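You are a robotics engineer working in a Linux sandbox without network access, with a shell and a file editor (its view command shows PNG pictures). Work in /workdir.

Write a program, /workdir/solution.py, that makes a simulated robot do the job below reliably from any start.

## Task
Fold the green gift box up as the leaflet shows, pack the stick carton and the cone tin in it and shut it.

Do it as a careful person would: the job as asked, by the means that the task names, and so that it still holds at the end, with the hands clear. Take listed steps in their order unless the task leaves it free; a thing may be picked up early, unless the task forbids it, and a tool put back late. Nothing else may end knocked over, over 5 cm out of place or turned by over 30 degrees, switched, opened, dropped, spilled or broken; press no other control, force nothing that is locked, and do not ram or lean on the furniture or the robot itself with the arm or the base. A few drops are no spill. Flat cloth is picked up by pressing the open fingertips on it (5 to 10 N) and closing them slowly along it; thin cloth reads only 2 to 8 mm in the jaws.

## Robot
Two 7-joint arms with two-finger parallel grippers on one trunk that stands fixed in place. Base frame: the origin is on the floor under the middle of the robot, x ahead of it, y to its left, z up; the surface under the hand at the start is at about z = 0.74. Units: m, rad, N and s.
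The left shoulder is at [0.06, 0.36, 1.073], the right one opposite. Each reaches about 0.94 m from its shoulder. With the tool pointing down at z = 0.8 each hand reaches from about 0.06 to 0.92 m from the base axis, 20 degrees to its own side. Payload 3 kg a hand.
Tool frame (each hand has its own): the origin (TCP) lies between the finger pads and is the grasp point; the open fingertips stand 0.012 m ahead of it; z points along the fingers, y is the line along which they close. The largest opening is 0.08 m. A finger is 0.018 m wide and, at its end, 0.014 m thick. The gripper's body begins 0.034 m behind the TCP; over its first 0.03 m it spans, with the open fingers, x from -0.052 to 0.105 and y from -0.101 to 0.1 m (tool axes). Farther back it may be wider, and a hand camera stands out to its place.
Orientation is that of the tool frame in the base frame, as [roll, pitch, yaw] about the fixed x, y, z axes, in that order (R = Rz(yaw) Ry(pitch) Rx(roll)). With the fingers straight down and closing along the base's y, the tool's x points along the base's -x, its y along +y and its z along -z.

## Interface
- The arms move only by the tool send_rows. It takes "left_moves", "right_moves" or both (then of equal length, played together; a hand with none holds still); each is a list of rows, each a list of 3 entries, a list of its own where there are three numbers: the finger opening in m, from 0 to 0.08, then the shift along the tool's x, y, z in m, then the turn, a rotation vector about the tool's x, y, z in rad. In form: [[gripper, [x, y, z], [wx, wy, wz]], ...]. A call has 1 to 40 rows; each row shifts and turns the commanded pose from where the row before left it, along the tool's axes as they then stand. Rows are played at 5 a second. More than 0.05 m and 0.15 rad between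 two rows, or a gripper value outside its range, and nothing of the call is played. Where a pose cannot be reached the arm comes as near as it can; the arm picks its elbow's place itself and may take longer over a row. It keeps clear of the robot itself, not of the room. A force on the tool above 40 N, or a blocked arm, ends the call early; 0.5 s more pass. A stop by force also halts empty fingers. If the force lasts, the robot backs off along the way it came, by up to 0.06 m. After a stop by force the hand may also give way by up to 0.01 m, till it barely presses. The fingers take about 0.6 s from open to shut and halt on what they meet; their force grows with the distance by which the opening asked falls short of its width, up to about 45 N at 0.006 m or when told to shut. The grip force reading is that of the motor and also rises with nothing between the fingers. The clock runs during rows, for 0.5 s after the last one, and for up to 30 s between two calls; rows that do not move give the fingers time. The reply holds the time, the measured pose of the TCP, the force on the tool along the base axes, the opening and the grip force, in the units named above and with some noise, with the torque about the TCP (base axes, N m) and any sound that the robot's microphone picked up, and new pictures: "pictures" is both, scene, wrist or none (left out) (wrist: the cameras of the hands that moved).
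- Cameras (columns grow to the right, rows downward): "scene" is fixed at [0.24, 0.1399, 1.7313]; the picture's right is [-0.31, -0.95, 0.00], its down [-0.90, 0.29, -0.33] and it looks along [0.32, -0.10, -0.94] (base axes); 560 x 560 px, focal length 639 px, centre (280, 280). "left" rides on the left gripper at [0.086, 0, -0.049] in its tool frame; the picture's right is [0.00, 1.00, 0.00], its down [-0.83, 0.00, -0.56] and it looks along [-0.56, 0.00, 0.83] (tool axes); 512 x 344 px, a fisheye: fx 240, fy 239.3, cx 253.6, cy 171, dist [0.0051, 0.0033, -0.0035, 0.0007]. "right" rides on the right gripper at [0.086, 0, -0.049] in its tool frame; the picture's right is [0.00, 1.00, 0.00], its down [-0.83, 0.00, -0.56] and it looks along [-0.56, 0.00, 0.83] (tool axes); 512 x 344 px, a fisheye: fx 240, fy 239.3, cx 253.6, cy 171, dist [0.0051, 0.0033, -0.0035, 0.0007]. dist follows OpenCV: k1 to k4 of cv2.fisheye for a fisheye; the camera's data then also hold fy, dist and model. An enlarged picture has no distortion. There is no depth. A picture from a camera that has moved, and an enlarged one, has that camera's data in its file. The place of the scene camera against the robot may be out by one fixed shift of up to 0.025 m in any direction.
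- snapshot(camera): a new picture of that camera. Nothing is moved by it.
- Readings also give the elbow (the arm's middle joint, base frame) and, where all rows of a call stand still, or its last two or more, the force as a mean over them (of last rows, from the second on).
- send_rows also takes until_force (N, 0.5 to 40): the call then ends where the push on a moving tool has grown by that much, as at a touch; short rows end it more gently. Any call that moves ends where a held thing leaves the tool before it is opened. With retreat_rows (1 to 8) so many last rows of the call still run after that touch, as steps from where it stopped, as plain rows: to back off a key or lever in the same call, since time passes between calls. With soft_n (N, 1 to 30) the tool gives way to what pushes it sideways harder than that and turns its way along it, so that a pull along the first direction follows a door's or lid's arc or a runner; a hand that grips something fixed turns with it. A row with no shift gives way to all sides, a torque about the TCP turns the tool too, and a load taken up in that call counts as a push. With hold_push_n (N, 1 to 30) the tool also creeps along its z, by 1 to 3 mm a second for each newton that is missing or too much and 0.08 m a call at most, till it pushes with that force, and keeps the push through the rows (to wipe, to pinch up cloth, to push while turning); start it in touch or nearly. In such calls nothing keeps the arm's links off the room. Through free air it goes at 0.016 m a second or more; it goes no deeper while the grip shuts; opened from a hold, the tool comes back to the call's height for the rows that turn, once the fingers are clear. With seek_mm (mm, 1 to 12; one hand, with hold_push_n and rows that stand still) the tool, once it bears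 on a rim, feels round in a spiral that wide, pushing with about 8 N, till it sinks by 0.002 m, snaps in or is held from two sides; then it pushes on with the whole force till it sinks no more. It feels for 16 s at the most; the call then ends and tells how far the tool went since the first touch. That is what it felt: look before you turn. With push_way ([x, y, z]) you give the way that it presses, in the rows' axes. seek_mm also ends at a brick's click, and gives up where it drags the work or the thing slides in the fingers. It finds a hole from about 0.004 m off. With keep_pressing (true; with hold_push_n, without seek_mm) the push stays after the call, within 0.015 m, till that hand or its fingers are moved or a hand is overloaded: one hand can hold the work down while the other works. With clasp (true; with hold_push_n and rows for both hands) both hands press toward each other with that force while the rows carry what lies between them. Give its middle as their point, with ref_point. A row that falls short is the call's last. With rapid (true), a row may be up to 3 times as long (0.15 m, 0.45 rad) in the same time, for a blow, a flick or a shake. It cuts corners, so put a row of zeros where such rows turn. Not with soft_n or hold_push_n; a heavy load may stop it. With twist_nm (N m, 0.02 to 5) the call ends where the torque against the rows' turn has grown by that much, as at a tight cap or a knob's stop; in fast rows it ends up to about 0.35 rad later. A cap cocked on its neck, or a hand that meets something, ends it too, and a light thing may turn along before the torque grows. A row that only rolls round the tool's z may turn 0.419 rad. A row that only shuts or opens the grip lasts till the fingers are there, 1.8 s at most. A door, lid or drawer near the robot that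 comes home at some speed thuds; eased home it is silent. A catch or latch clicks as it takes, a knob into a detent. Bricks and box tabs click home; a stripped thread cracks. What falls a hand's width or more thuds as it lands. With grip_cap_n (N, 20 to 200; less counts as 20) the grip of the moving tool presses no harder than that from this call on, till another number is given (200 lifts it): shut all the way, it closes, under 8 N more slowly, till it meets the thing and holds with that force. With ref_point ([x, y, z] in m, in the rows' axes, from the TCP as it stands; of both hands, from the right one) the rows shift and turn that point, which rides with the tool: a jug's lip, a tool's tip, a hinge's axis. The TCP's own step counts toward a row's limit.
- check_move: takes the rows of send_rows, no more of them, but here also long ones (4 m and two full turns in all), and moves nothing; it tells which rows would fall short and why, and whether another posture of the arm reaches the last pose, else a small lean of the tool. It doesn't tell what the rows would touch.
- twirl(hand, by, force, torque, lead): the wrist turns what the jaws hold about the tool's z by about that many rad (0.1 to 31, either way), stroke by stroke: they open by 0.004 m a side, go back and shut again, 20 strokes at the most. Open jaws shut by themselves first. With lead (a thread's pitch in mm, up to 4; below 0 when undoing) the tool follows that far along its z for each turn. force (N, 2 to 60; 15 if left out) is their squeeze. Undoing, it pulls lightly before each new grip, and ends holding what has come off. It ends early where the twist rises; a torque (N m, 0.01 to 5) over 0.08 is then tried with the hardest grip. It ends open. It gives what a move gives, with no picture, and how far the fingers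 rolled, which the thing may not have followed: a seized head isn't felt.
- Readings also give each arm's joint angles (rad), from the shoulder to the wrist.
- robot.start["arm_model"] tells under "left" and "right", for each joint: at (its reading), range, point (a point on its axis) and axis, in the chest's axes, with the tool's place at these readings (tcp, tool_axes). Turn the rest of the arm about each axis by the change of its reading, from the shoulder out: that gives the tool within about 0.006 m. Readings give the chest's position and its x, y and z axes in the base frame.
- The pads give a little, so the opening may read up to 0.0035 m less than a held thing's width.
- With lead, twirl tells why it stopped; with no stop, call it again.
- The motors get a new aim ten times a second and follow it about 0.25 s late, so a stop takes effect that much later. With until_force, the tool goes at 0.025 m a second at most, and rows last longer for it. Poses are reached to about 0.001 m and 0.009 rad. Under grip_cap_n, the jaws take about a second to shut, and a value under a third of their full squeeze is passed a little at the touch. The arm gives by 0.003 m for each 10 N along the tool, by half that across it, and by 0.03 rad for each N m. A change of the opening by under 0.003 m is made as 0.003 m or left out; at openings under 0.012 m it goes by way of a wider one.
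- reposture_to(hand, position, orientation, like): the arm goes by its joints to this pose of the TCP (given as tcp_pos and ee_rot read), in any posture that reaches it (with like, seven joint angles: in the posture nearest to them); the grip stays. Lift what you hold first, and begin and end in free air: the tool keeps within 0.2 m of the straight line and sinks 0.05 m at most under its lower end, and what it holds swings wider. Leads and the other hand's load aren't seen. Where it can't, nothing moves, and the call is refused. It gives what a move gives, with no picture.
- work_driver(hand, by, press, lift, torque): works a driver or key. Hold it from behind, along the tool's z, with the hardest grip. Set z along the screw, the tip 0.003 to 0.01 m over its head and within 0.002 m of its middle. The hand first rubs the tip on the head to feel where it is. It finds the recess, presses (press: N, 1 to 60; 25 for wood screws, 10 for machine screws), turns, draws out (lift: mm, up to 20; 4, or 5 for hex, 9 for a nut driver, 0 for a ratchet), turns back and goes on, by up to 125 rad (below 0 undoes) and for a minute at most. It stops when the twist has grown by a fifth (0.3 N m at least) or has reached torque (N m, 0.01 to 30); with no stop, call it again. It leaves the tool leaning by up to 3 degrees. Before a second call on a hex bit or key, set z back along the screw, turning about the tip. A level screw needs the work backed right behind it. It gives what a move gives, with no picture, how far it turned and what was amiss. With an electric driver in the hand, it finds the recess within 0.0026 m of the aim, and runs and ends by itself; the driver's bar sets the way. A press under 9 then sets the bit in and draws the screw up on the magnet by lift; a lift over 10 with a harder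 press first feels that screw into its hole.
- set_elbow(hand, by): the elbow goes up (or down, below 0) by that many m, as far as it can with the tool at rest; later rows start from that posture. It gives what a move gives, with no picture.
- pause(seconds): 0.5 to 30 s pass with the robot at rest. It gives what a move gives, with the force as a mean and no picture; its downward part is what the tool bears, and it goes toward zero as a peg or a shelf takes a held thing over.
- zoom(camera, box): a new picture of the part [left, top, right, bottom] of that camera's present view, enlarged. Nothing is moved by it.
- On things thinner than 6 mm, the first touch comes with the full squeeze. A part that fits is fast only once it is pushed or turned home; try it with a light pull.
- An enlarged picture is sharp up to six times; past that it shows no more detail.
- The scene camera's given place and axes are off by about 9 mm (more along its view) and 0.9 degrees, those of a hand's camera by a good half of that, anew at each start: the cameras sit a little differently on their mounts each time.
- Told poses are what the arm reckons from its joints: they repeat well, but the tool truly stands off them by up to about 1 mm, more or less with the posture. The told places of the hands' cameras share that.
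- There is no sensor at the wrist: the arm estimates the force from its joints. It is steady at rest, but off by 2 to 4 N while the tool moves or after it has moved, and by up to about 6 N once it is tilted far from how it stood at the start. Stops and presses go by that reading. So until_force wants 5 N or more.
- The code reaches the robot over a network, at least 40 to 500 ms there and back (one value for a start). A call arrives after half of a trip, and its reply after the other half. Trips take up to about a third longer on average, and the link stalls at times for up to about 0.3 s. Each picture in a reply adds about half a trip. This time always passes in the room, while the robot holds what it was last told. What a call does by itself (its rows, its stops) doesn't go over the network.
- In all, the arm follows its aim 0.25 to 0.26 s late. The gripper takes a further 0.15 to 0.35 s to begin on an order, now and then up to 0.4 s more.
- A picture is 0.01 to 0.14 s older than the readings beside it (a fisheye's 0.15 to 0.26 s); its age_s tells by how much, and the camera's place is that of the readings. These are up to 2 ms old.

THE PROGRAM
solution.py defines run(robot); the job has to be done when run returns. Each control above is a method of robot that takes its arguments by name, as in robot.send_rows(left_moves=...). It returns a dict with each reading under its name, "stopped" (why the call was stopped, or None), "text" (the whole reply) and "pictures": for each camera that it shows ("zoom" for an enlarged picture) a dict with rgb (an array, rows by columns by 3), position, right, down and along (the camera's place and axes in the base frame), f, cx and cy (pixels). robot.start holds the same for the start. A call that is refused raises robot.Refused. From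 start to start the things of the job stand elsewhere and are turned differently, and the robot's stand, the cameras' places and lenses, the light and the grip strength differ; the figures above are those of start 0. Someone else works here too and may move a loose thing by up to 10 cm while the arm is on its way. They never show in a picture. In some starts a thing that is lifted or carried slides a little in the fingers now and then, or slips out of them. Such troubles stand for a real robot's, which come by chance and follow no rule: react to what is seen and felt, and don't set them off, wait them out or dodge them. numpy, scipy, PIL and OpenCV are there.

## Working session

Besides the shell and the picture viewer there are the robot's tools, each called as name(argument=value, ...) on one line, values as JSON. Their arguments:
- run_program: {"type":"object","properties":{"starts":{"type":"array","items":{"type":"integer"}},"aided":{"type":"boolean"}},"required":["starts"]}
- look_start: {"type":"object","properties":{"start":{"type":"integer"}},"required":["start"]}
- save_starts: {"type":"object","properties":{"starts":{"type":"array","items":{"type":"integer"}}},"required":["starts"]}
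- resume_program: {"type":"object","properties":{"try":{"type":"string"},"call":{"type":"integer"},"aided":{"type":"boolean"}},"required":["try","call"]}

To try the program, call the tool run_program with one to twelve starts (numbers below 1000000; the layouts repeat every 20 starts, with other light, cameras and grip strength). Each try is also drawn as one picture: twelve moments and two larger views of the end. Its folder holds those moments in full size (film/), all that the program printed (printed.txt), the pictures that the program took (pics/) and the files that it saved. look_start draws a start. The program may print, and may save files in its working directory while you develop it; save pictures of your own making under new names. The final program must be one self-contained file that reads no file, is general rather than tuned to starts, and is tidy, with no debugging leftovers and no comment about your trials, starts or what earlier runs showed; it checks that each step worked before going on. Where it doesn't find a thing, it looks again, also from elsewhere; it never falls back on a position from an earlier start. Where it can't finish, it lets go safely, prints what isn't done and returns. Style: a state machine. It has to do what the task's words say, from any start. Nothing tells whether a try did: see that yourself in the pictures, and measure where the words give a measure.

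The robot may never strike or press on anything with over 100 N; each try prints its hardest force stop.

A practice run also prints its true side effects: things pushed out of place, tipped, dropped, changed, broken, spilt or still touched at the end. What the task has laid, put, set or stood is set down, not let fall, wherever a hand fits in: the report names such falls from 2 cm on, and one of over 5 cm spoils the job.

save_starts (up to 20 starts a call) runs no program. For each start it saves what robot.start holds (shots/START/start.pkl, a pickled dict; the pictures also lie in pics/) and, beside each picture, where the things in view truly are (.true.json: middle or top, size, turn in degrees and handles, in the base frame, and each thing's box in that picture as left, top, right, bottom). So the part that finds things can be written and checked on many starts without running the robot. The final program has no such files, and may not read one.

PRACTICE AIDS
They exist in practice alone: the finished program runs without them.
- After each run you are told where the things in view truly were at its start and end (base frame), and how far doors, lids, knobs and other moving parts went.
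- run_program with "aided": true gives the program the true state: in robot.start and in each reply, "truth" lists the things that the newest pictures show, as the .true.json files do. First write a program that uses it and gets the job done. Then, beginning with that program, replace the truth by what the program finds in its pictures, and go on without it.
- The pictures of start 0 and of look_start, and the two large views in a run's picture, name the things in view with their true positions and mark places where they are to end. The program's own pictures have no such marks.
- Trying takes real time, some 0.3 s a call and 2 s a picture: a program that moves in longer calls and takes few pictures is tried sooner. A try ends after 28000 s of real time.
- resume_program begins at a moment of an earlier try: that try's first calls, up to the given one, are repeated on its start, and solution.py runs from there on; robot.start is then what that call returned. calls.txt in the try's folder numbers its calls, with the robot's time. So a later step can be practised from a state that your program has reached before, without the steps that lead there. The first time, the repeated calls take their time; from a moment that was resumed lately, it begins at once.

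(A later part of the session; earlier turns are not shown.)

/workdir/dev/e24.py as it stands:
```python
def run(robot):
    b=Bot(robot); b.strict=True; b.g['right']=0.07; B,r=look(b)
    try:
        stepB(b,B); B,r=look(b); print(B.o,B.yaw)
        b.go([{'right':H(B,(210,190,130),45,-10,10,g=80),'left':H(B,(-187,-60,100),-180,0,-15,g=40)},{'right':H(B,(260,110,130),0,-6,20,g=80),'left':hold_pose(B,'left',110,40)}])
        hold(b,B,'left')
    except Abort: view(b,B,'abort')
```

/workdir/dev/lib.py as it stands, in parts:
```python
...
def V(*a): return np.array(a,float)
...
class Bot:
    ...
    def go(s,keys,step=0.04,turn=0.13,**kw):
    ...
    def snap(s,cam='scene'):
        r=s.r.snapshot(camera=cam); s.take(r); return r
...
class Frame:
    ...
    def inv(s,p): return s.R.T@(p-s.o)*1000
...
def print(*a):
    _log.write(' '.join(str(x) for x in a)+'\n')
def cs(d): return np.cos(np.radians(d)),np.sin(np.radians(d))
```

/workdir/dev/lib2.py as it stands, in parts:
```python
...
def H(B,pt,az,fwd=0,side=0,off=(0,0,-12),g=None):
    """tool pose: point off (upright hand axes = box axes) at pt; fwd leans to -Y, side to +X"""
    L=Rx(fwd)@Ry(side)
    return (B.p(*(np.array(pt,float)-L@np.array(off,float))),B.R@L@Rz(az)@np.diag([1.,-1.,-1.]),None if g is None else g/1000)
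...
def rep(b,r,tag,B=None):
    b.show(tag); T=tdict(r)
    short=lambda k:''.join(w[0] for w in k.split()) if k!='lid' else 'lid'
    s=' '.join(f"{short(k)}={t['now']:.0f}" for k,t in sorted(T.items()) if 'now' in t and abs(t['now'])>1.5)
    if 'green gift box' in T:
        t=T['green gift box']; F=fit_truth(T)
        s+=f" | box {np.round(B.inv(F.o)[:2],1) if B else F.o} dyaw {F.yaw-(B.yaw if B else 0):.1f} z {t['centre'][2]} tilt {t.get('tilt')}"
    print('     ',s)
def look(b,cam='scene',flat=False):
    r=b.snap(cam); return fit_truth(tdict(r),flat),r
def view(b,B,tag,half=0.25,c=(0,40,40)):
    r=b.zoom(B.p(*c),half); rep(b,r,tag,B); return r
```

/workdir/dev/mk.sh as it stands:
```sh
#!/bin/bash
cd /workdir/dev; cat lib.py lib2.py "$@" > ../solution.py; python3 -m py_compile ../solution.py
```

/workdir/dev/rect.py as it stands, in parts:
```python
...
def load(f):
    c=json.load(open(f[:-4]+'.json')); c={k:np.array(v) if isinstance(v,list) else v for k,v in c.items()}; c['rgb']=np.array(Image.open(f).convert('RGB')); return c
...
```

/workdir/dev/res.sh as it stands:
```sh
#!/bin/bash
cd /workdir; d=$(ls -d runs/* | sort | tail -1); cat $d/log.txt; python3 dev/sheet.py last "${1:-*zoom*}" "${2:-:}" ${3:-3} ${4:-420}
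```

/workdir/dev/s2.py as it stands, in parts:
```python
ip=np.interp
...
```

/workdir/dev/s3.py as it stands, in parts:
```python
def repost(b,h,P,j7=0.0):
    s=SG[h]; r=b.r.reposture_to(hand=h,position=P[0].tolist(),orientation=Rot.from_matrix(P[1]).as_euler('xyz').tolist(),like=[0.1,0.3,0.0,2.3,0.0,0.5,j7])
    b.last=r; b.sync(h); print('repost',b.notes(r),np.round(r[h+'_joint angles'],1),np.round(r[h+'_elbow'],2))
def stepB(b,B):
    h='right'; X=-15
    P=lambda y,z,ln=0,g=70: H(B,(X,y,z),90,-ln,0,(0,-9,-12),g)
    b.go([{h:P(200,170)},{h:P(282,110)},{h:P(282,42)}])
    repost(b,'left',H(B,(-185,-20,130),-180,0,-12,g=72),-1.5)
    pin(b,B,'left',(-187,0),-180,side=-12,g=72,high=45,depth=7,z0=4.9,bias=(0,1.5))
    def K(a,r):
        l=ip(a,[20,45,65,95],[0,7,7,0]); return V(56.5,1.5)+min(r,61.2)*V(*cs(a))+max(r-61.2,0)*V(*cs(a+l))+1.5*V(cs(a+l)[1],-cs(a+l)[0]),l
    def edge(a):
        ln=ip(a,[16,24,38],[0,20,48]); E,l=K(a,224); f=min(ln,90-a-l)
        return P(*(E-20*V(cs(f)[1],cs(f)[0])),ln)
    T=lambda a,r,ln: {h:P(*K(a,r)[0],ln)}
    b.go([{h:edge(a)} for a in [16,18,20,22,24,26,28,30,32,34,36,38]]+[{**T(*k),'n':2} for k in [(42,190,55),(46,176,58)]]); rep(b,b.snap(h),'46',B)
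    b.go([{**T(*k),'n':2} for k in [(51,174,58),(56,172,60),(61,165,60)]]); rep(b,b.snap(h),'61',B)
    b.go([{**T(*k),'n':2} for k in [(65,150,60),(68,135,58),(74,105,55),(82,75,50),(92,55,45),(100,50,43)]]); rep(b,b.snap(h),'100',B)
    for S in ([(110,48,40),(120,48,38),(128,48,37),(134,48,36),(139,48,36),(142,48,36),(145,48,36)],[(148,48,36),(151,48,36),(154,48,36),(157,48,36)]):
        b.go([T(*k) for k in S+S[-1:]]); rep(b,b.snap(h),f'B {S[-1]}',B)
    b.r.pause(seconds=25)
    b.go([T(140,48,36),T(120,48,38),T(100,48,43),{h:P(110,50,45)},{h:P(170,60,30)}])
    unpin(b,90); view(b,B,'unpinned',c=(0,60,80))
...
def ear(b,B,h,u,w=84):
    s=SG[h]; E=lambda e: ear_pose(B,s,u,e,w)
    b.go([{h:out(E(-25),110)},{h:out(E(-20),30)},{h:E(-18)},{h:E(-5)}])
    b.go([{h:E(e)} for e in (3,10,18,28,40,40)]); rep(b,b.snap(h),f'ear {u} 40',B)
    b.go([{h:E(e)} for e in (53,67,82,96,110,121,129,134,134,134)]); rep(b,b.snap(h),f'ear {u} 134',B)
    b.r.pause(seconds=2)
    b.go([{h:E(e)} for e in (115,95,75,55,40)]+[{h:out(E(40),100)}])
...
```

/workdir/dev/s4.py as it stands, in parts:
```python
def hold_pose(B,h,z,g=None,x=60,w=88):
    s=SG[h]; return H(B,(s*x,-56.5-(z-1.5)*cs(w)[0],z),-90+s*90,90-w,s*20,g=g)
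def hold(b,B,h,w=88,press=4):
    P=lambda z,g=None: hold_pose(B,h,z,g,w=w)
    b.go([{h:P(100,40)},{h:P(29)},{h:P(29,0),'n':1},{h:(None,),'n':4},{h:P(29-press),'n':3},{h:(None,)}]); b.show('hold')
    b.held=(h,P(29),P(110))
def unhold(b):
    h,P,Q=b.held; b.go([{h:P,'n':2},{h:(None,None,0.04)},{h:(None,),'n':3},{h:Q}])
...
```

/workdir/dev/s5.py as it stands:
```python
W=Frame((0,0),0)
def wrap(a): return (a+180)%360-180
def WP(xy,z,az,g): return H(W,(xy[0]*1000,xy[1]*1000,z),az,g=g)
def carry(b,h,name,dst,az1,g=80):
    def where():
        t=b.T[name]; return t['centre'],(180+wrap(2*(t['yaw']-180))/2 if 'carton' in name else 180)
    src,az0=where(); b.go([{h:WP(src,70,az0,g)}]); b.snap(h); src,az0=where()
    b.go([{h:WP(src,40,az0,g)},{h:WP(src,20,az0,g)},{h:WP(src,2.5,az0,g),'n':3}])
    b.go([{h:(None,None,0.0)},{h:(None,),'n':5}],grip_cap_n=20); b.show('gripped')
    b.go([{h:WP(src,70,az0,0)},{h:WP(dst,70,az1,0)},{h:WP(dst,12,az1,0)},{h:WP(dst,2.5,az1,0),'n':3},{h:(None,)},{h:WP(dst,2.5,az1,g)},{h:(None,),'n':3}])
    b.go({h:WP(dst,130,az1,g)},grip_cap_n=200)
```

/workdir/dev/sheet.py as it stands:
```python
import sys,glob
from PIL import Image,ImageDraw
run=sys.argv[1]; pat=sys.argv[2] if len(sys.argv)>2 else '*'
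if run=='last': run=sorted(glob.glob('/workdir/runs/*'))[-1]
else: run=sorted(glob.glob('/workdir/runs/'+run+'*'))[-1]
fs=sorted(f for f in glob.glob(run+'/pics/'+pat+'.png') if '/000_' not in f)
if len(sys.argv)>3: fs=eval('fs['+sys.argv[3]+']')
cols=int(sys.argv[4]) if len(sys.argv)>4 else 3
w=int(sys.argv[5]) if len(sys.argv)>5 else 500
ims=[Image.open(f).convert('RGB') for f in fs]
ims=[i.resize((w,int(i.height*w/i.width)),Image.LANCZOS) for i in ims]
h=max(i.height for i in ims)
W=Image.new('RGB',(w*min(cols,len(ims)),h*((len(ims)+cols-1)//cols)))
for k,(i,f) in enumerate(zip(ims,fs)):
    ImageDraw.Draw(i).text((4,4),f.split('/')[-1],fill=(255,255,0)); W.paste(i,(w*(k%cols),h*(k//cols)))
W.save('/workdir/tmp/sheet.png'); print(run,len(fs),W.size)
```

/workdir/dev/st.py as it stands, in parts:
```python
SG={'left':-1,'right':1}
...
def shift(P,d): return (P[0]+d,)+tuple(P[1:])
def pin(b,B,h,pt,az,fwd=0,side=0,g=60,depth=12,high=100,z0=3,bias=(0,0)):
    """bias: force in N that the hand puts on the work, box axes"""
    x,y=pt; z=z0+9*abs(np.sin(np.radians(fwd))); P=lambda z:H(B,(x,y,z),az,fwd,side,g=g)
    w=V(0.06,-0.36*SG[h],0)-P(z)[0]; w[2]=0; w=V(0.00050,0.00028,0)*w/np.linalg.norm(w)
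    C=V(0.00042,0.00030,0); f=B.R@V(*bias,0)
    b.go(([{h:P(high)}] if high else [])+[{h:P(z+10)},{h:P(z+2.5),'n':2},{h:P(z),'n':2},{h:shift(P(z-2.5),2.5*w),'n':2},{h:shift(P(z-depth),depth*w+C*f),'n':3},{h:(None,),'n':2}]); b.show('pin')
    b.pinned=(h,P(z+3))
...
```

```bash
cd /workdir/dev; ./res.sh '*right' : 4 350 | cut -c1-170
```

```text
[s] t=127.6 l: e=[0. 0. 0.] a=0.0 F=[ 9.6 -3.6 32.6] w=72.2 r: e=[0. 0. 0.] a=0.0 F=[-0.2  0.2  0.8] w=69.4 ey=-0.22
      bw=15 fw=87 lfe=-13 | box [0. 0.] dyaw 0.0 z 0.742 tilt 0
[ 0.3834 -0.013   0.74  ] -90.204617458526
[-16.7392 290.1406  55.2   ]
64 {'back wall': 61.2, 'lid': 11.5, 'tuck flap': 1.9} [ 1.5 -0.3  0.2] [-0.1 -0.7  1.4]
85 {'back wall': 82.1, 'lid': 10.1, 'tuck flap': 1.9} [ 0.3  0.3 -1.2] [-0.1 -0.4  1.7]
104 {'back wall': 102.6, 'lid': 9.4, 'tuck flap': 1.9} [ 0.2 -0.6  0.4] [ 0.  -0.5  1.4]
slide 150 {'back wall': 103.4, 'lid': 6.2, 'tuck flap': 1.1} [-1.3 -1.5  0.3] [ 0.1 -0.3  1.8]
slide 80 {'back wall': 103.4, 'lid': 3.7, 'tuck flap': 0.5} [ 0.2 -0.4  1.1] [-0.1 -0.4  1.1]
slide 48 {'back wall': 102.0, 'lid': 0.1, 'tuck flap': 0.5} [ 0.5 -0.9  1.8] [0.1 0.7 1.8]
/workdir/runs/053_start3 7 (1400, 470)
```

```bash
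cd /workdir/dev; python3 - <<'E'
s=open('s3.py').read()
i=s.index('    def K(a,r):'); j=s.index('    for S in ([(110,48,40)')
new='''    B,r=look(b,h); rep(b,r,'pinned',B)
    def K(a,r):
        l=ip(r,[61,130,200],[0,6,9.5]); return V(56.5,1.5)+min(r,61.2)*V(*cs(a))+max(r-61.2,0)*V(*cs(a+l))+1.5*V(cs(a+l)[1],-cs(a+l)[0])
    def edge(a):
        ln=ip(a,[16,24,50,70],[0,8,28,42]); l=ip(a,[18,45],[0,9]); E=V(56.5,1.5)+61.2*V(*cs(a))+163.9*V(*cs(a+l))+1.5*V(cs(a+l)[1],-cs(a+l)[0]); f=min(ln,90-a-l)
        return P(*(E-ip(a,[25,55],[24,15])*V(cs(f)[1],cs(f)[0])),ln)
    T=lambda a,r,ln: {h:P(*K(a,r),ln)}
    b.go([{h:edge(a)} for a in range(16,65,3)]); rep(b,b.snap(h),'64',B)
    b.go([T(a,210,ip(a,[64,72],[38,42])) for a in range(68,105,4)]+[T(104+(210-r)/40,r,42) for r in range(195,40,-15)]); rep(b,b.snap(h),'108',B)
'''
s=s[:i]+new+s[j:]
s=s.replace("([(110,48,40),(120,48,38)","([(114,48,40),(121,48,38)")
open('s3.py','w').write(s)
E
./mk.sh st.py s2.py s3.py s4.py s5.py e24.py
```

```text
(no output)
```

resume_program(try="049_start3", call=45, aided=true)

```text
start 3: the program ran to its end; ended at 140 s after 9 calls; force stops 0; side effects: gift mailer flap is still touched; gift mailer left inner is still touched; picture: runs/054_start3/film.png
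truly, at the start (base frame, m): green gift box middle [0.414, 0.024, 0.741], turned -93.0 degrees; stick carton middle [0.451, 0.382, 0.749], turned -108.0 degrees; green gift box inside top [0.418, 0.023, 0.743], turned -93.0 degrees; cone tin middle [0.603, -0.231, 0.749], turned 101.0 degrees; green gift box right lid wing middle [0.581, -0.104, 0.741], turned to 0.0 degrees (shut 90.0, open 0.0); green gift box right back ear middle [0.493, -0.11, 0.741], turned to 0.0 degrees (shut 90.0, open 0.0); green gift box right outer wall middle [0.407, -0.115, 0.741], turned to 0.0 degrees (shut 90.0, open 0.0); green gift box right wall top middle [0.405, -0.149, 0.741], turned to 0.0 degrees (shut 90.0, open 0.0); green gift box lid middle [0.586, 0.015, 0.741], turned to -0.0 degrees (shut 90.0, open 0.0); green gift box back wall middle [0.501, 0.019, 0.741], turned to -0.0 degrees (shut 90.0, open 0.0); green gift box right inner wall middle [0.404, -0.182, 0.741], turned to 0.0 degrees (shut 90.0, open 0.0); green gift box tuck flap middle [0.668, 0.011, 0.741], turned to -0.0 degrees (shut 90.0, open 0.0); green gift box left lid wing middle [0.593, 0.134, 0.741], turned to 0.0 degrees (shut 90.0, open 0.0); green gift box left back ear middle [0.506, 0.149, 0.741], turned to 0.0 degrees (shut 90.0, open 0.0); leaflet middle [0.818, -0.014, 0.873], turned -94.0 degrees; green gift box left inner wall middle [0.424, 0.23, 0.741], turned to 0.0 degrees (shut 90.0, open 0.0)
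truly, at the end (base frame, m): green gift box middle [0.382, -0.013, 0.742], turned -91.0 degrees; stick carton middle [0.699, 0.421, 0.749], turned 179.0 degrees; cone tin middle [0.603, -0.231, 0.749], turned 101.0 degrees; green gift box left wall top middle [0.385, 0.16, 0.741], turned to -0.3 degrees (shut 90.0, open 0.0); green gift box left inner wall middle [0.385, 0.193, 0.741], turned to 0.8 degrees (shut 90.0, open 0.0); green gift box tuck flap middle [0.413, -0.014, 0.937], turned to 1.2 degrees (shut 90.0, open 0.0); green gift box left outer wall middle [0.384, 0.126, 0.742], turned to -0.5 degrees (shut 90.0, open 0.0); green gift box left back ear middle [0.44, 0.116, 0.771], turned to 0.1 degrees (shut 90.0, open 0.0); green gift box left front ear middle [0.321, 0.118, 0.771], turned to -12.6 degrees (shut 90.0, open 0.0); green gift box lid middle [0.428, -0.014, 0.857], turned to 9.7 degrees (shut 90.0, open 0.0); green gift box left lid wing middle [0.43, 0.106, 0.858], turned to 0.0 degrees (shut 90.0, open 0.0); green gift box right lid wing middle [0.426, -0.133, 0.857], turned to 0.1 degrees (shut 90.0, open 0.0); green gift box back wall middle [0.438, -0.014, 0.772], turned to 90.6 degrees (shut 90.0, open 0.0); green gift box front wall middle [0.324, -0.012, 0.772], turned to 87.1 degrees (shut 90.0, open 0.0); green gift box right back ear middle [0.436, -0.144, 0.771], turned to 0.1 degrees (shut 90.0, open 0.0); green gift box right front ear middle [0.317, -0.141, 0.77], turned to -12.6 degrees (shut 90.0, open 0.0)
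truly, parts that move: green gift box right lid wing turns from 90 (shut) to 0 (open) degrees: 0 at the start, 0 to 0.1 on the way, 0.1 at the end; green gift box right back ear turns from 90 (shut) to 0 (open) degrees: 0 at the start, 0 to 0.1 on the way, 0.1 at the end; green gift box right outer wall turns from 90 (shut) to 0 (open) degrees: 0 at the start, 0 to 0.2 on the way, 0.2 at the end; green gift box right wall top turns from 90 (shut) to 0 (open) degrees: 0 at the start, 0 to 0 on the way, 0 at the end; green gift box lid turns from 90 (shut) to 0 (open) degrees: -0 at the start, -0.7 to 9.7 on the way, 9.7 at the end; green gift box back wall turns from 90 (shut) to 0 (open) degrees: -0 at the start, -0 to 90.6 on the way, 90.6 at the end; green gift box right inner wall turns from 90 (shut) to 0 (open) degrees: 0 at the start, 0 to 0 on the way, 0 at the end; green gift box tuck flap turns from 90 (shut) to 0 (open) degrees: -0 at the start, -0 to 2.4 on the way, 1.2 at the end
```

```bash
cd /workdir/dev; ./res.sh '*zoom' : 4 350 | cut -c1-170; d=../runs/$(ls ../runs|tail -1); tail -1 $d/calls.txt; tail -3 $d/joints.txt
```

```text
repost  [ 0.6 -0.2 -0.1  2.9  0.5  0.4 -1.5] [0.08 0.35 1.4 ]
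[pin] t=131.4 l: e=[ 2.8 -1.6  6.8] a=0.2 F=[ 3.7 -1.9 22.8] w=72.2 r: e=[-0.2  0.6  0.1] a=0.2 F=[-0.3  0.6 -0.6] w=69.4 ey=-0.22
[pinned] t=131.4 l: e=[ 2.8 -1.6  6.8] a=0.2 F=[ 3.7 -1.9 22.8] w=72.2 r: e=[-0.2  0.6  0.1] a=0.2 F=[-0.3  0.6 -0.6] w=69.4 ey=-0.22
      bw=16 fw=87 lfe=-13 | box [0. 0.] dyaw 0.0 z 0.742 tilt 0
[64] t=136.2 l: e=[ 2.5 -1.4  6.8] a=0.4 F=[ 4.2 -0.8 24.5] w=72.2 r: e=[ 0.2 -0.   0.4] a=0.1 F=[ 0.1 -1.1 -0.3] w=69.4 ey=-0.26
      bw=62 fw=87 lfe=-13 lid=10 tf=2 | box [ 0.  -1.4] dyaw -0.3 z 0.742 tilt 0
NOTE right hand out of reach, approached as far as the arm can: row 8 (row 8: the arm would meet the other arm; short by 0.012 m and 0.0 rad) | the left forearm leant on 
[ABORT] t=139.2 l: e=[ 2.5 -1.4  6.8] a=0.4 F=[ 6.7  0.1 22.4] w=72.2 r: e=[0. 0. 0.] a=0.0 F=[11.7  1.7 -1.8] w=69.4 ey=-0.27
[abort] t=139.2 l: e=[ 2.5 -1.4  6.8] a=0.4 F=[ 6.7  0.1 22.4] w=72.2 r: e=[0. 0. 0.] a=0.0 F=[11.7  1.7 -1.8] w=69.4 ey=-0.27
      bw=91 fw=87 lfe=-13 lid=10 | box [-0.2 -3.3] dyaw -0.7 z 0.742 tilt 0
/workdir/runs/054_start3 1 (350, 350)
54 139.6 s zoom
131.4 l [0.39 0.18 0.76] el [0.22 0.25 1.34] [ 0.6  0.4  0.1  2.6  1.4  0.1 -2.3] r [0.68 0.   0.79] el [ 0.32 -0.22  1.21] [ 0.4  0.9  0.1  1.5 -0.1  0.8 -2.6]
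136.2 l [0.39 0.18 0.76] el [0.22 0.25 1.34] [ 0.6  0.4  0.1  2.6  1.4  0.1 -2.3] r [0.53 0.   0.94] el [ 0.29 -0.26  1.28] [ 0.3  0.6  0.3  1.5  0.2  1.6 -2.6]
139.2 l [0.39 0.18 0.76] el [0.22 0.25 1.34] [ 0.6  0.4  0.1  2.6  1.4  0.1 -2.3] r [0.43 0.   0.95] el [ 0.24 -0.27  1.33] [ 0.3  0.4  0.3  1.9  0.3  1.5 -2.6]
```

```bash
cd /workdir/dev; grep NOTE ../runs/054_start3/log.txt; cat > kin.py <<'E'
import numpy as np, pickle
from scipy.spatial.transform import Rotation as Rot
S=pickle.load(open('/workdir/shots/3/start.pkl','rb')); AM=S['arm_model']; CH=np.array([0,0,1.073])
def fk(h,q):
    m=AM[h]; R=np.eye(3); t=np.zeros(3); P=[]; A=[]
    for i in range(7):
        p=R@np.array(m['point'][i])+t; a=R@np.array(m['axis'][i]); P.append(p+CH); A.append(a)
        Q=Rot.from_rotvec(a*(q[i]-m['at'][i])).as_matrix(); R=Q@R; t=Q@(t-p)+p
    return R@np.array(m['tcp'])+t+CH, R@np.array(m['tool_axes']).T, np.array(P), np.array(A)
def ik(h,p,R,q0,n=60,pull=0.0,qn=None):
    q=np.array(q0,float)
    for _ in range(n):
        c,Q,P,A=fk(h,q); e=np.r_[p-c,0.3*Rot.from_matrix(R@Q.T).as_rotvec()]
        J=np.vstack([np.cross(A,c-P).T,0.3*A.T]); Ji=J.T@np.linalg.inv(J@J.T+1e-5*np.eye(6)); d=Ji@e
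        if qn is not None: d+=pull*(np.eye(7)-Ji@J)@(np.array(qn)-q)
        q+=d*min(1,0.2/max(1e-9,np.abs(d).max()))
        if np.abs(d).max()<1e-4: break
    return q,np.linalg.norm(e)
if __name__=='__main__':
    np.set_printoptions(precision=2,suppress=True)
    for q in ([0.6,0.4,0.1,2.6,1.4,0.1,-2.3],[2.4,-0.7,-2.3,2.6,-1.5,0.3,-0.1]):
        c,Q,P,A=fk('left',q); print(c,P[3],P[5],P[6])
E
python3 kin.py
```

```text
NOTE right hand out of reach, approached as far as the arm can: row 8 (row 8: the arm would meet the other arm; short by 0.012 m and 0.0 rad) | the left forearm leant on something, up to 15 N
[0.38 0.16 0.75] [0.22 0.24 1.33] [0.32 0.14 0.96] [0.38 0.18 0.85]
[0.4  0.17 0.76] [0.28 0.48 1.28] [0.38 0.3  0.94] [0.39 0.19 0.86]
```

```bash
cd /workdir/dev; python3 - <<'E'
s=open('s3.py').read()
s=s.replace("h='right'; X=-15","h='right'; X=20")
s=s.replace("H(B,(-185,-20,130),-180,0,-12,g=72)","H(B,(-203,0,130),-180,g=72)").replace("pin(b,B,'left',(-187,0),-180,side=-12,g=72,high=45,depth=7,z0=4.9","pin(b,B,'left',(-203,0),-180,g=72,high=45,depth=8,z0=3")
open('s3.py','w').write(s)
E
./mk.sh st.py s2.py s3.py s4.py s5.py e24.py
```

```text
(no output)
```

resume_program(try="049_start3", call=45, aided=true)

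```text
start 3: the program ran to its end; ended at 188 s after 20 calls; force stops 0; side effects: gift mailer front is still touched; picture: runs/055_start3/film.png
truly, at the start (base frame, m): green gift box middle [0.414, 0.024, 0.741], turned -93.0 degrees; stick carton middle [0.451, 0.382, 0.749], turned -108.0 degrees; green gift box inside top [0.418, 0.023, 0.743], turned -93.0 degrees; cone tin middle [0.603, -0.231, 0.749], turned 101.0 degrees; green gift box right lid wing middle [0.581, -0.104, 0.741], turned to 0.0 degrees (shut 90.0, open 0.0); green gift box right back ear middle [0.493, -0.11, 0.741], turned to 0.0 degrees (shut 90.0, open 0.0); green gift box right outer wall middle [0.407, -0.115, 0.741], turned to 0.0 degrees (shut 90.0, open 0.0); green gift box right wall top middle [0.405, -0.149, 0.741], turned to 0.0 degrees (shut 90.0, open 0.0); green gift box lid middle [0.586, 0.015, 0.741], turned to -0.0 degrees (shut 90.0, open 0.0); green gift box back wall middle [0.501, 0.019, 0.741], turned to -0.0 degrees (shut 90.0, open 0.0); green gift box right inner wall middle [0.404, -0.182, 0.741], turned to 0.0 degrees (shut 90.0, open 0.0); green gift box tuck flap middle [0.668, 0.011, 0.741], turned to -0.0 degrees (shut 90.0, open 0.0); green gift box left lid wing middle [0.593, 0.134, 0.741], turned to 0.0 degrees (shut 90.0, open 0.0); green gift box left back ear middle [0.506, 0.149, 0.741], turned to 0.0 degrees (shut 90.0, open 0.0); leaflet middle [0.818, -0.014, 0.873], turned -94.0 degrees; green gift box left inner wall middle [0.424, 0.23, 0.741], turned to 0.0 degrees (shut 90.0, open 0.0)
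truly, at the end (base frame, m): green gift box middle [0.38, -0.013, 0.742], turned -91.0 degrees; stick carton middle [0.699, 0.421, 0.749], turned 179.0 degrees; green gift box inside top [0.384, -0.013, 0.743], turned -91.0 degrees; cone tin middle [0.603, -0.231, 0.749], turned 101.0 degrees; green gift box front wall middle [0.322, -0.012, 0.772], turned to 87.9 degrees (shut 90.0, open 0.0); green gift box left front ear middle [0.32, 0.118, 0.77], turned to -12.5 degrees (shut 90.0, open 0.0); green gift box left outer wall middle [0.383, 0.126, 0.742], turned to 0.1 degrees (shut 90.0, open 0.0); green gift box left wall top middle [0.384, 0.16, 0.742], turned to -0.5 degrees (shut 90.0, open 0.0); green gift box back wall middle [0.439, -0.014, 0.772], turned to 84.3 degrees (shut 90.0, open 0.0); green gift box left back ear middle [0.446, 0.115, 0.77], turned to -8.6 degrees (shut 90.0, open 0.0); green gift box right lid wing middle [0.445, -0.134, 0.858], turned to 0.1 degrees (shut 90.0, open 0.0); green gift box left lid wing middle [0.451, 0.105, 0.858], turned to 0.0 degrees (shut 90.0, open 0.0); green gift box left inner wall middle [0.384, 0.193, 0.742], turned to 0.4 degrees (shut 90.0, open 0.0); green gift box lid middle [0.448, -0.014, 0.857], turned to -0.1 degrees (shut 90.0, open 0.0); green gift box right back ear middle [0.44, -0.144, 0.77], turned to -8.6 degrees (shut 90.0, open 0.0); green gift box right inner wall middle [0.375, -0.219, 0.742], turned to -0.0 degrees (shut 90.0, open 0.0)
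truly, parts that move: green gift box right lid wing turns from 90 (shut) to 0 (open) degrees: 0 at the start, 0 to 0.1 on the way, 0.1 at the end; green gift box right back ear turns from 90 (shut) to 0 (open) degrees: 0 at the start, -21.3 to 0.1 on the way, -8.6 at the end; green gift box right outer wall turns from 90 (shut) to 0 (open) degrees: 0 at the start, 0 to 0.2 on the way, 0 at the end; green gift box right wall top turns from 90 (shut) to 0 (open) degrees: 0 at the start, 0 to 0 on the way, 0 at the end; green gift box lid turns from 90 (shut) to 0 (open) degrees: -0 at the start, -0.7 to 9.8 on the way, -0.1 at the end; green gift box back wall turns from 90 (shut) to 0 (open) degrees: -0 at the start, -0 to 145.2 on the way, 84.3 at the end; green gift box right inner wall turns from 90 (shut) to 0 (open) degrees: 0 at the start, 0 to 0 on the way, -0 at the end; green gift box tuck flap turns from 90 (shut) to 0 (open) degrees: -0 at the start, -0 to 2.3 on the way, 0.7 at the end
```

```bash
cd /workdir/dev; ./res.sh '*zoom' : 4 350 | cut -c1-170; d=../runs/$(ls ../runs|tail -1); tail -1 $d/calls.txt; tail -3 $d/joints.txt
```

```text
repost  [ 0.6 -0.1 -0.1  2.8 -0.   0.5 -1.1] [0.1  0.35 1.4 ]
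[pin] t=130.8 l: e=[ 2.3 -1.2  7.9] a=0.3 F=[ 2.7  3.2 20. ] w=72.5 r: e=[0.3 0.6 0. ] a=0.3 F=[-0.5  0.5  1.4] w=69.4 ey=-0.24
[pinned] t=130.8 l: e=[ 2.3 -1.2  7.9] a=0.3 F=[ 2.7  3.2 20. ] w=72.5 r: e=[0.3 0.6 0. ] a=0.3 F=[-0.5  0.5  1.4] w=69.4 ey=-0.24
      bw=16 fw=87 lfe=-13 | box [0. 0.] dyaw 0.0 z 0.742 tilt 0
[64] t=135.6 l: e=[ 1.9 -1.3  7.9] a=0.2 F=[ 2.4  2.8 20.3] w=72.5 r: e=[ 0.5 -0.2  0.5] a=0.2 F=[ 0.  -1.  -1.1] w=69.4 ey=-0.27
      bw=62 fw=87 lfe=-13 lid=10 tf=2 | box [ 0.  -1.9] dyaw -0.3 z 0.742 tilt 0
[108] t=141.2 l: e=[ 1.8 -1.4  7.9] a=0.2 F=[ 2.3  3.7 20. ] w=72.2 r: e=[ 1.7  0.2 -0.8] a=0.1 F=[ 0.7 -1.4 -0.4] w=69.4 ey=-0.26
      bw=104 fw=87 lfe=-13 | box [ 0.2 -2.4] dyaw -0.2 z 0.742 tilt 0
[B (145, 48, 36)] t=144.2 l: e=[ 1.6 -1.9  8. ] a=0.7 F=[ 0.1  0.4 22.2] w=72.2 r: e=[ 2.8 -0.5  1.8] a=0.4 F=[ 3.7 -2.   4.7] w=69.0 ey=-0.25
      bw=137 fw=87 lbe=-2 lfe=-13 rbe=-2 | box [ 0.6 -5. ] dyaw -0.9 z 0.741 tilt 0
[B (157, 48, 36)] t=146.5 l: e=[ 1.6 -1.9  8. ] a=0.7 F=[ 0.7  0.7 21.7] w=72.2 r: e=[ 5.2 -0.2  7.4] a=0.6 F=[ 2.1 -6.7 20. ] w=69.0 ey=-0.25
      bw=143 fw=87 lbe=-13 lfe=-13 rbe=-13 | box [ 0.6 -5. ] dyaw -0.9 z 0.741 tilt 0
[unpinned] t=178.2 l: e=[ 0.2 -0.9  0.3] a=0.3 F=[-1.6  0.  -1. ] w=72.2 r: e=[ 0.5  0.3 -0.1] a=0.3 F=[-1.2 -0.5 -1.3] w=69.4 ey=-0.25
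      bw=86 fw=87 lbe=-9 lfe=-12 rbe=-9 | box [ 0.3 -4. ] dyaw -0.5 z 0.741 tilt 0
[ 0.3796 -0.0133  0.74  ] -91.35457948610849
[hold] t=187.8 l: e=[-0.3  0.2  4.1] a=0.2 F=[ 0.6 -0.6 13.1] w=2.7 r: e=[1.3 0.3 0.3] a=0.1 F=[0.5 1.3 0.3] w=79.6 ey=-0.35
/workdir/runs/055_start3 1 (350, 350)
65 187.8 s send_rows
178.2 l [0.39 0.19 0.85] el [0.13 0.33 1.39] [ 0.6 -0.  -0.1  2.8 -0.   0.3 -1.1] r [ 0.57 -0.04  0.81] el [ 0.32 -0.25  1.23] [ 0.3  0.8  0.2  1.6  0.1  1.3 -2.7]
183.7 l [0.32 0.05 0.86] el [0.11 0.29 1.39] [ 1.   0.  -0.   2.8  1.2  0.2 -1.8] r [ 0.49 -0.28  0.88] el [ 0.16 -0.35  1.38] [ 0.1  0.1 -0.   2.6  0.6  0.7 -1.9]
187.8 l [0.32 0.05 0.78] el [0.16 0.21 1.35] [ 1.   0.3  0.   2.6  1.9  0.2 -2.5] r [ 0.49 -0.28  0.88] el [ 0.16 -0.35  1.38] [ 0.1  0.1 -0.   2.6  0.6  0.7 -1.9]
```

```bash
cd /workdir/dev; cat >> s4.py <<'E'
def tilt(b,B,h,w):
    b.go([{h:hold_pose(B,h,25,0,w=w),'n':3},{h:(None,)}]); b.held=(h,hold_pose(B,h,29,w=w),hold_pose(B,h,110,w=w))
def drag(b,B,G,h,o,Po):
    b.go([{h:hold_pose(B,h,29.5,0),'n':2},{h:hold_pose(G,h,29.5,0),o:Po,'step':0.012},{h:hold_pose(G,h,25,0),'n':3},{h:(None,)}]); b.held=(h,hold_pose(G,h,29),hold_pose(G,h,110))
def wait_pose(B,h):
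    s=SG[h]; return H(B,(s*250,40,130),-90+s*60,0,s*10,g=80)
def J(b): print('   J',' '.join(f"{h[0]} el {np.round(b.last[h+'_elbow'],2)} {np.round(b.last[h+'_joint angles'],1)}" for h in SG))
E
cat > e25.py <<'E'
def run(robot):
    b=Bot(robot); b.strict=True; b.g['left']=0.0; B=Frame((0.3796,-0.0133),-91.35); b.cmd['left']=hold_pose(B,'left',25)[:2]
    try:
        G=Frame((0.48,0.06),-90); drag(b,B,G,'left','right',H(G,(260,110,130),0,-6,20,g=80)); B=G; rep(b,b.snap('right'),'dragged',B); J(b)
        tilt(b,B,'left',98); rep(b,b.snap('right'),'tilt',B)
        ear(b,B,'right',1,88); J(b)
        tilt(b,B,'left',88); rep(b,b.snap('right'),'tilt',B)
        ear(b,B,'right',-1,88); J(b); rep(b,b.snap('right'),'ears',B)
        unhold(b); b.go({'left':H(B,(-230,-70,130),-180,0,-15,g=80)})
        b.go([{'left':H(B,(-260,110,130),-180,-6,-20,g=80),'right':H(B,(190,-70,130),0,0,15,g=40)},{'right':hold_pose(B,'right',110,40)}]); J(b)
        hold(b,B,'right'); view(b,B,'swapped',half=0.2)
    except Abort: view(b,B,'abort')
E
./mk.sh st.py s2.py s3.py s4.py s5.py e25.py
```

```text
(no output)
```

resume_program(try="055_start3", call=65, aided=true)

```text
start 3: the program ran to its end; ended at 237 s after 26 calls; force stops 0; side effects: none; picture: runs/056_start3/film.png
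truly, at the start (base frame, m): green gift box middle [0.414, 0.024, 0.741], turned -93.0 degrees; stick carton middle [0.451, 0.382, 0.749], turned -108.0 degrees; green gift box inside top [0.418, 0.023, 0.743], turned -93.0 degrees; cone tin middle [0.603, -0.231, 0.749], turned 101.0 degrees; green gift box right lid wing middle [0.581, -0.104, 0.741], turned to 0.0 degrees (shut 90.0, open 0.0); green gift box right back ear middle [0.493, -0.11, 0.741], turned to 0.0 degrees (shut 90.0, open 0.0); green gift box right outer wall middle [0.407, -0.115, 0.741], turned to 0.0 degrees (shut 90.0, open 0.0); green gift box right wall top middle [0.405, -0.149, 0.741], turned to 0.0 degrees (shut 90.0, open 0.0); green gift box lid middle [0.586, 0.015, 0.741], turned to -0.0 degrees (shut 90.0, open 0.0); green gift box back wall middle [0.501, 0.019, 0.741], turned to -0.0 degrees (shut 90.0, open 0.0); green gift box right inner wall middle [0.404, -0.182, 0.741], turned to 0.0 degrees (shut 90.0, open 0.0); green gift box tuck flap middle [0.668, 0.011, 0.741], turned to -0.0 degrees (shut 90.0, open 0.0); green gift box left lid wing middle [0.593, 0.134, 0.741], turned to 0.0 degrees (shut 90.0, open 0.0); green gift box left back ear middle [0.506, 0.149, 0.741], turned to 0.0 degrees (shut 90.0, open 0.0); leaflet middle [0.818, -0.014, 0.873], turned -94.0 degrees; green gift box left inner wall middle [0.424, 0.23, 0.741], turned to 0.0 degrees (shut 90.0, open 0.0)
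truly, at the end (base frame, m): green gift box middle [0.48, 0.061, 0.741], turned -90.0 degrees; stick carton middle [0.699, 0.421, 0.749], turned 179.0 degrees; green gift box inside top [0.484, 0.061, 0.743], turned -90.0 degrees; cone tin middle [0.603, -0.231, 0.749], turned 101.0 degrees; green gift box right front ear middle [0.447, -0.05, 0.772], turned to 75.9 degrees (shut 90.0, open 0.0); green gift box left lid wing middle [0.56, 0.181, 0.855], turned to 0.0 degrees (shut 90.0, open 0.0); green gift box right inner wall middle [0.481, -0.145, 0.742], turned to -0.0 degrees (shut 90.0, open 0.0); green gift box right wall top middle [0.481, -0.112, 0.742], turned to -0.0 degrees (shut 90.0, open 0.0); green gift box right outer wall middle [0.481, -0.078, 0.742], turned to 0.1 degrees (shut 90.0, open 0.0); green gift box right lid wing middle [0.561, -0.058, 0.856], turned to 0.1 degrees (shut 90.0, open 0.0); green gift box right back ear middle [0.52, -0.052, 0.775], turned to 71.4 degrees (shut 90.0, open 0.0); green gift box left back ear middle [0.545, 0.191, 0.769], turned to -8.6 degrees (shut 90.0, open 0.0); green gift box left inner wall middle [0.478, 0.267, 0.742], turned to 0.4 degrees (shut 90.0, open 0.0); green gift box left wall top middle [0.479, 0.234, 0.742], turned to -0.4 degrees (shut 90.0, open 0.0); green gift box left outer wall middle [0.479, 0.2, 0.742], turned to 0.3 degrees (shut 90.0, open 0.0); green gift box front wall middle [0.422, 0.061, 0.772], turned to 87.5 degrees (shut 90.0, open 0.0)
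truly, parts that move: green gift box right lid wing turns from 90 (shut) to 0 (open) degrees: 0 at the start, 0 to 0.1 on the way, 0.1 at the end; green gift box right back ear turns from 90 (shut) to 0 (open) degrees: 0 at the start, -21.3 to 125.8 on the way, 71.4 at the end; green gift box right outer wall turns from 90 (shut) to 0 (open) degrees: 0 at the start, 0 to 0.2 on the way, 0.1 at the end; green gift box right wall top turns from 90 (shut) to 0 (open) degrees: 0 at the start, 0 to 0 on the way, -0 at the end; green gift box lid turns from 90 (shut) to 0 (open) degrees: -0 at the start, -0.7 to 9.8 on the way, -0.1 at the end; green gift box back wall turns from 90 (shut) to 0 (open) degrees: -0 at the start, -0 to 145.2 on the way, 78 at the end; green gift box right inner wall turns from 90 (shut) to 0 (open) degrees: 0 at the start, 0 to 0 on the way, -0 at the end; green gift box tuck flap turns from 90 (shut) to 0 (open) degrees: -0 at the start, -0 to 2.3 on the way, 0.7 at the end
```

```bash
cd /workdir/dev; ./res.sh '*t' : 4 350 | cut -c1-170; d=../runs/$(ls ../runs|tail -1); tail -1 $d/calls.txt
```

```text
[dragged] t=192.0 l: e=[0.3 0.5 3.9] a=0.2 F=[-1.2 -1.6 10.9] w=2.7 r: e=[-0.3 -0.1 -0.5] a=0.3 F=[1.7 1.6 0.7] w=79.6 ey=-0.32
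      bw=81 fw=88 lbe=-9 lfe=-12 rbe=-9 | box [-1.   0.3] dyaw 0.1 z 0.742 tilt 0
   J l el [0.2  0.23 1.34] [ 0.8  0.4 -0.2  2.5  1.5  0.3 -2.4] r el [ 0.24 -0.32  1.35] [ 0.2  0.3  0.   2.2  0.5  0.7 -1.8]
[tilt] t=194.2 l: e=[0.6 0.6 3.6] a=0.2 F=[ 0.6 -0.4  7.7] w=2.7 r: e=[-0.2  0.  -0.6] a=0.3 F=[1.7 1.5 0.7] w=79.6 ey=-0.32
      bw=81 fw=98 lbe=-9 lfe=-12 rbe=-9 | box [-1.   0.3] dyaw 0.1 z 0.742 tilt 0
[ear 1 40] t=199.3 l: e=[-0.1  0.6  3.5] a=0.3 F=[ 0.2 -0.6  9.4] w=2.7 r: e=[-0.2 -0.9 -0.4] a=0.2 F=[ 3.7 -1.7 -0.8] w=79.6 ey=-0.29
      bw=89 fw=99 lbe=-9 lfe=-12 rbe=34 rfe=-20 | box [-0.2 -1.2] dyaw -0.5 z 0.742 tilt 1
[ear 1 134] t=203.1 l: e=[0.2 0.9 3.5] a=0.2 F=[0.4 0.9 9.8] w=2.7 r: e=[-0.8 -0.2 -0.4] a=0.2 F=[-0.2  0.3 -0.1] w=79.6 ey=-0.28
      bw=78 fw=98 lbe=-9 lfe=-12 rbe=126 rfe=-12 | box [-1.  -0.2] dyaw 0.0 z 0.741 tilt 0
   J l el [0.2  0.24 1.34] [ 0.8  0.4 -0.2  2.5  1.2  0.5 -2.1] r el [ 0.19 -0.32  1.37] [ 0.2  0.2  0.2  2.4  1.   0.7 -1.7]
[tilt] t=211.0 l: e=[0.5 0.8 3.9] a=0.4 F=[0.6 1.9 8.6] w=2.7 r: e=[-1.  -0.5 -0.5] a=0.3 F=[1.4 0.9 1. ] w=79.6 ey=-0.32
      bw=78 fw=88 lbe=-9 lfe=-12 rbe=71 rfe=-11 | box [-1.4  1.2] dyaw 0.5 z 0.742 tilt 0
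[ear -1 40] t=216.7 l: e=[0.8 0.8 3.7] a=0.6 F=[ 1.1  0.4 11.5] w=2.7 r: e=[-1.2 -0.6 -0.6] a=0.3 F=[-0.8 -0.1  0.4] w=0.0 ey=-0.26
      bw=78 fw=88 lbe=-9 lfe=-12 rbe=71 rfe=24 | box [-2.4  2.6] dyaw 1.4 z 0.742 tilt 0
[ear -1 134] t=220.9 l: e=[0.4 1.  3.7] a=0.5 F=[-1.1 -0.2 11.2] w=2.7 r: e=[-1.  -0.3  0.1] a=0.4 F=[1.  0.4 0.9] w=0.0 ey=-0.33
      bw=78 fw=88 lbe=-9 lfe=-12 rbe=71 rfe=134 | box [-2.   1.4] dyaw 0.8 z 0.742 tilt 0
   J l el [0.2  0.23 1.34] [ 0.8  0.4 -0.2  2.5  1.5  0.3 -2.4] r el [ 0.25 -0.39  1.34] [-0.6  0.5  1.2  2.4  2.4 -0.3 -2.2]
[ears] t=226.9 l: e=[0.2 1.1 3.6] a=0.3 F=[1.  0.8 8.8] w=2.7 r: e=[-0.6 -0.9 -0.1] a=0.2 F=[1.8 1.4 1.2] w=0.0 ey=-0.39
      bw=78 fw=88 lbe=-9 lfe=-12 rbe=71 rfe=76 | box [-1.4  0.6] dyaw 0.3 z 0.742 tilt 0
NOTE right hand out of reach, approached as far as the arm can: row 10 (row 10: joint 6, 7 at its end (1 is at the shoulder); short by 0.002 m and 0.052 rad)
[ABORT] t=235.4 l: e=[0. 0. 0.] a=0.0 F=[0.  0.  0.6] w=79.6 r: e=[0. 0. 0.] a=0.0 F=[ 1.6  1.7 -0.1] w=40.2 ey=-0.39
[abort] t=235.4 l: e=[0. 0. 0.] a=0.0 F=[0.  0.  0.6] w=79.6 r: e=[0. 0. 0.] a=0.0 F=[ 1.6  1.7 -0.1] w=40.2 ey=-0.39
      fw=88 lbe=-9 rbe=71 rfe=76 | box [-1.1 -0.4] dyaw 0.2 z 0.741 tilt 0
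/workdir/runs/056_start3 8 (1400, 470)
91 236.3 s zoom
```

```bash
cd /workdir/dev; tail -6 ../runs/056_start3/calls.txt; tail -4 ../runs/056_start3/joints.txt; cat >> s4.py <<'E'
def home(b,B,h):
    s=SG[h]; b.go({h:(None,None,0.08)}) if b.g[h]<0.07 else 0
    repost(b,h,H(B,(s*270,0,190),-90+s*60),-1.0)
def swap(b,B,h):
    o='left' if h=='right' else 'right'; s=SG[h]
    unhold(b); b.go({o:shift(b.cmd[o],B.R@V(-s*0.10,-0.02,0.04))}); home(b,B,o)
    b.go([{h:H(B,(s*190,-70,140),-90+s*90,0,s*15,g=40)},{h:hold_pose(B,h,110,40)}]); hold(b,B,h); J(b)
E
cat > e26.py <<'E'
def run(robot):
    b=Bot(robot); b.strict=True; b.g['left']=0.0; b.g['right']=0.0; B=Frame((0.48,0.06),-90); b.cmd['left']=hold_pose(B,'left',25)[:2]
    b.held=('left',hold_pose(B,'left',29),hold_pose(B,'left',110))
    try:
        home(b,B,'right'); swap(b,B,'right')
        b.go({'left':H(B,(-260,110,130),-180,-6,-20,g=80)})
        ear(b,B,'left',1,80); J(b)
        ear(b,B,'left',-1,88); J(b); rep(b,b.snap('left'),'ears',B)
        home(b,B,'left')
    except Abort: view(b,B,'abort')
E
./mk.sh st.py s2.py s3.py s4.py s5.py e26.py
```

```text
86 227.3 s snapshot
87 230.5 s send_rows
88 232.6 s send_rows
89 235.4 s send_rows
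90 235.8 s snapshot
91 236.3 s zoom
226.9 l [0.42 0.13 0.78] el [0.2  0.23 1.34] [ 0.8  0.4 -0.2  2.5  1.5  0.3 -2.4] r [ 0.42 -0.13  0.87] el [ 0.25 -0.39  1.34] [-0.6  0.5  1.2  2.4  2.4 -0.3 -2.2]
230.5 l [0.42 0.13 0.86] el [0.14 0.3  1.38] [ 0.8  0.1 -0.2  2.7  1.   0.3 -1.9] r [ 0.42 -0.12  0.87] el [ 0.25 -0.39  1.34] [-0.6  0.5  1.2  2.4  2.4 -0.3 -2.2]
232.6 l [0.41 0.29 0.88] el [0.09 0.38 1.4 ] [ 0.5 -0.2 -0.4  2.9  0.4  0.5 -1.8] r [ 0.42 -0.12  0.87] el [ 0.25 -0.39  1.34] [-0.6  0.5  1.2  2.4  2.4 -0.3 -2.2]
235.4 l [0.59 0.32 0.88] el [0.23 0.32 1.35] [ 0.5  0.3 -0.5  2.2  0.7  0.9 -2.1] r [ 0.41 -0.13  0.88] el [ 0.27 -0.39  1.32] [-0.5  0.6  1.1  2.2  2.6 -0.6 -3.6]
```

resume_program(try="056_start3", call=86, aided=true)

```text
start 3: the program ran to its end; ended at 286 s after 26 calls; force stops 0; side effects: gift mailer front is still touched; picture: runs/057_start3/film.png
truly, at the start (base frame, m): green gift box middle [0.414, 0.024, 0.741], turned -93.0 degrees; stick carton middle [0.451, 0.382, 0.749], turned -108.0 degrees; green gift box inside top [0.418, 0.023, 0.743], turned -93.0 degrees; cone tin middle [0.603, -0.231, 0.749], turned 101.0 degrees; green gift box right lid wing middle [0.581, -0.104, 0.741], turned to 0.0 degrees (shut 90.0, open 0.0); green gift box right back ear middle [0.493, -0.11, 0.741], turned to 0.0 degrees (shut 90.0, open 0.0); green gift box right outer wall middle [0.407, -0.115, 0.741], turned to 0.0 degrees (shut 90.0, open 0.0); green gift box right wall top middle [0.405, -0.149, 0.741], turned to 0.0 degrees (shut 90.0, open 0.0); green gift box lid middle [0.586, 0.015, 0.741], turned to -0.0 degrees (shut 90.0, open 0.0); green gift box back wall middle [0.501, 0.019, 0.741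], turned to -0.0 degrees (shut 90.0, open 0.0); green gift box right inner wall middle [0.404, -0.182, 0.741], turned to 0.0 degrees (shut 90.0, open 0.0); green gift box tuck flap middle [0.668, 0.011, 0.741], turned to -0.0 degrees (shut 90.0, open 0.0); green gift box left lid wing middle [0.593, 0.134, 0.741], turned to 0.0 degrees (shut 90.0, open 0.0); green gift box left back ear middle [0.506, 0.149, 0.741], turned to 0.0 degrees (shut 90.0, open 0.0); leaflet middle [0.818, -0.014, 0.873], turned -94.0 degrees; green gift box left inner wall middle [0.424, 0.23, 0.741], turned to 0.0 degrees (shut 90.0, open 0.0)
truly, at the end (base frame, m): green gift box middle [0.48, 0.061, 0.742], turned -90.0 degrees; stick carton middle [0.699, 0.421, 0.749], turned 179.0 degrees; green gift box inside top [0.484, 0.061, 0.743], turned -90.0 degrees; cone tin middle [0.603, -0.231, 0.749], turned 101.0 degrees; green gift box right front ear middle [0.447, -0.05, 0.771], turned to 75.8 degrees (shut 90.0, open 0.0); green gift box front wall middle [0.423, 0.061, 0.772], turned to 88.0 degrees (shut 90.0, open 0.0); green gift box right outer wall middle [0.48, -0.078, 0.742], turned to 0.1 degrees (shut 90.0, open 0.0); green gift box right back ear middle [0.52, -0.052, 0.775], turned to 71.3 degrees (shut 90.0, open 0.0); green gift box right wall top middle [0.48, -0.112, 0.742], turned to -0.0 degrees (shut 90.0, open 0.0); green gift box back wall middle [0.544, 0.061, 0.771], turned to 76.8 degrees (shut 90.0, open 0.0); green gift box right inner wall middle [0.48, -0.146, 0.742], turned to -0.0 degrees (shut 90.0, open 0.0); green gift box right lid wing middle [0.563, -0.059, 0.855], turned to 0.1 degrees (shut 90.0, open 0.0); green gift box lid middle [0.563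, 0.06, 0.854], turned to -0.1 degrees (shut 90.0, open 0.0); green gift box left front ear middle [0.447, 0.172, 0.772], turned to 74.6 degrees (shut 90.0, open 0.0); green gift box left lid wing middle [0.564, 0.18, 0.855], turned to -0.1 degrees (shut 90.0, open 0.0); green gift box left back ear middle [0.52, 0.172, 0.775], turned to 73.9 degrees (shut 90.0, open 0.0)
truly, parts that move: green gift box right lid wing turns from 90 (shut) to 0 (open) degrees: 0 at the start, 0 to 0.1 on the way, 0.1 at the end; green gift box right back ear turns from 90 (shut) to 0 (open) degrees: 0 at the start, -8.6 to 125.8 on the way, 71.3 at the end; green gift box right outer wall turns from 90 (shut) to 0 (open) degrees: 0 at the start, 0 to 0.2 on the way, 0.1 at the end; green gift box right wall top turns from 90 (shut) to 0 (open) degrees: 0 at the start, 0 to 0 on the way, -0 at the end; green gift box lid turns from 90 (shut) to 0 (open) degrees: -0 at the start, -0.1 to -0 on the way, -0.1 at the end; green gift box back wall turns from 90 (shut) to 0 (open) degrees: -0 at the start, -0 to 89.7 on the way, 76.8 at the end; green gift box right inner wall turns from 90 (shut) to 0 (open) degrees: 0 at the start, 0 to 0 on the way, -0 at the end; green gift box tuck flap turns from 90 (shut) to 0 (open) degrees: -0 at the start, -0 to 0.7 on the way, 0.7 at the end
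```

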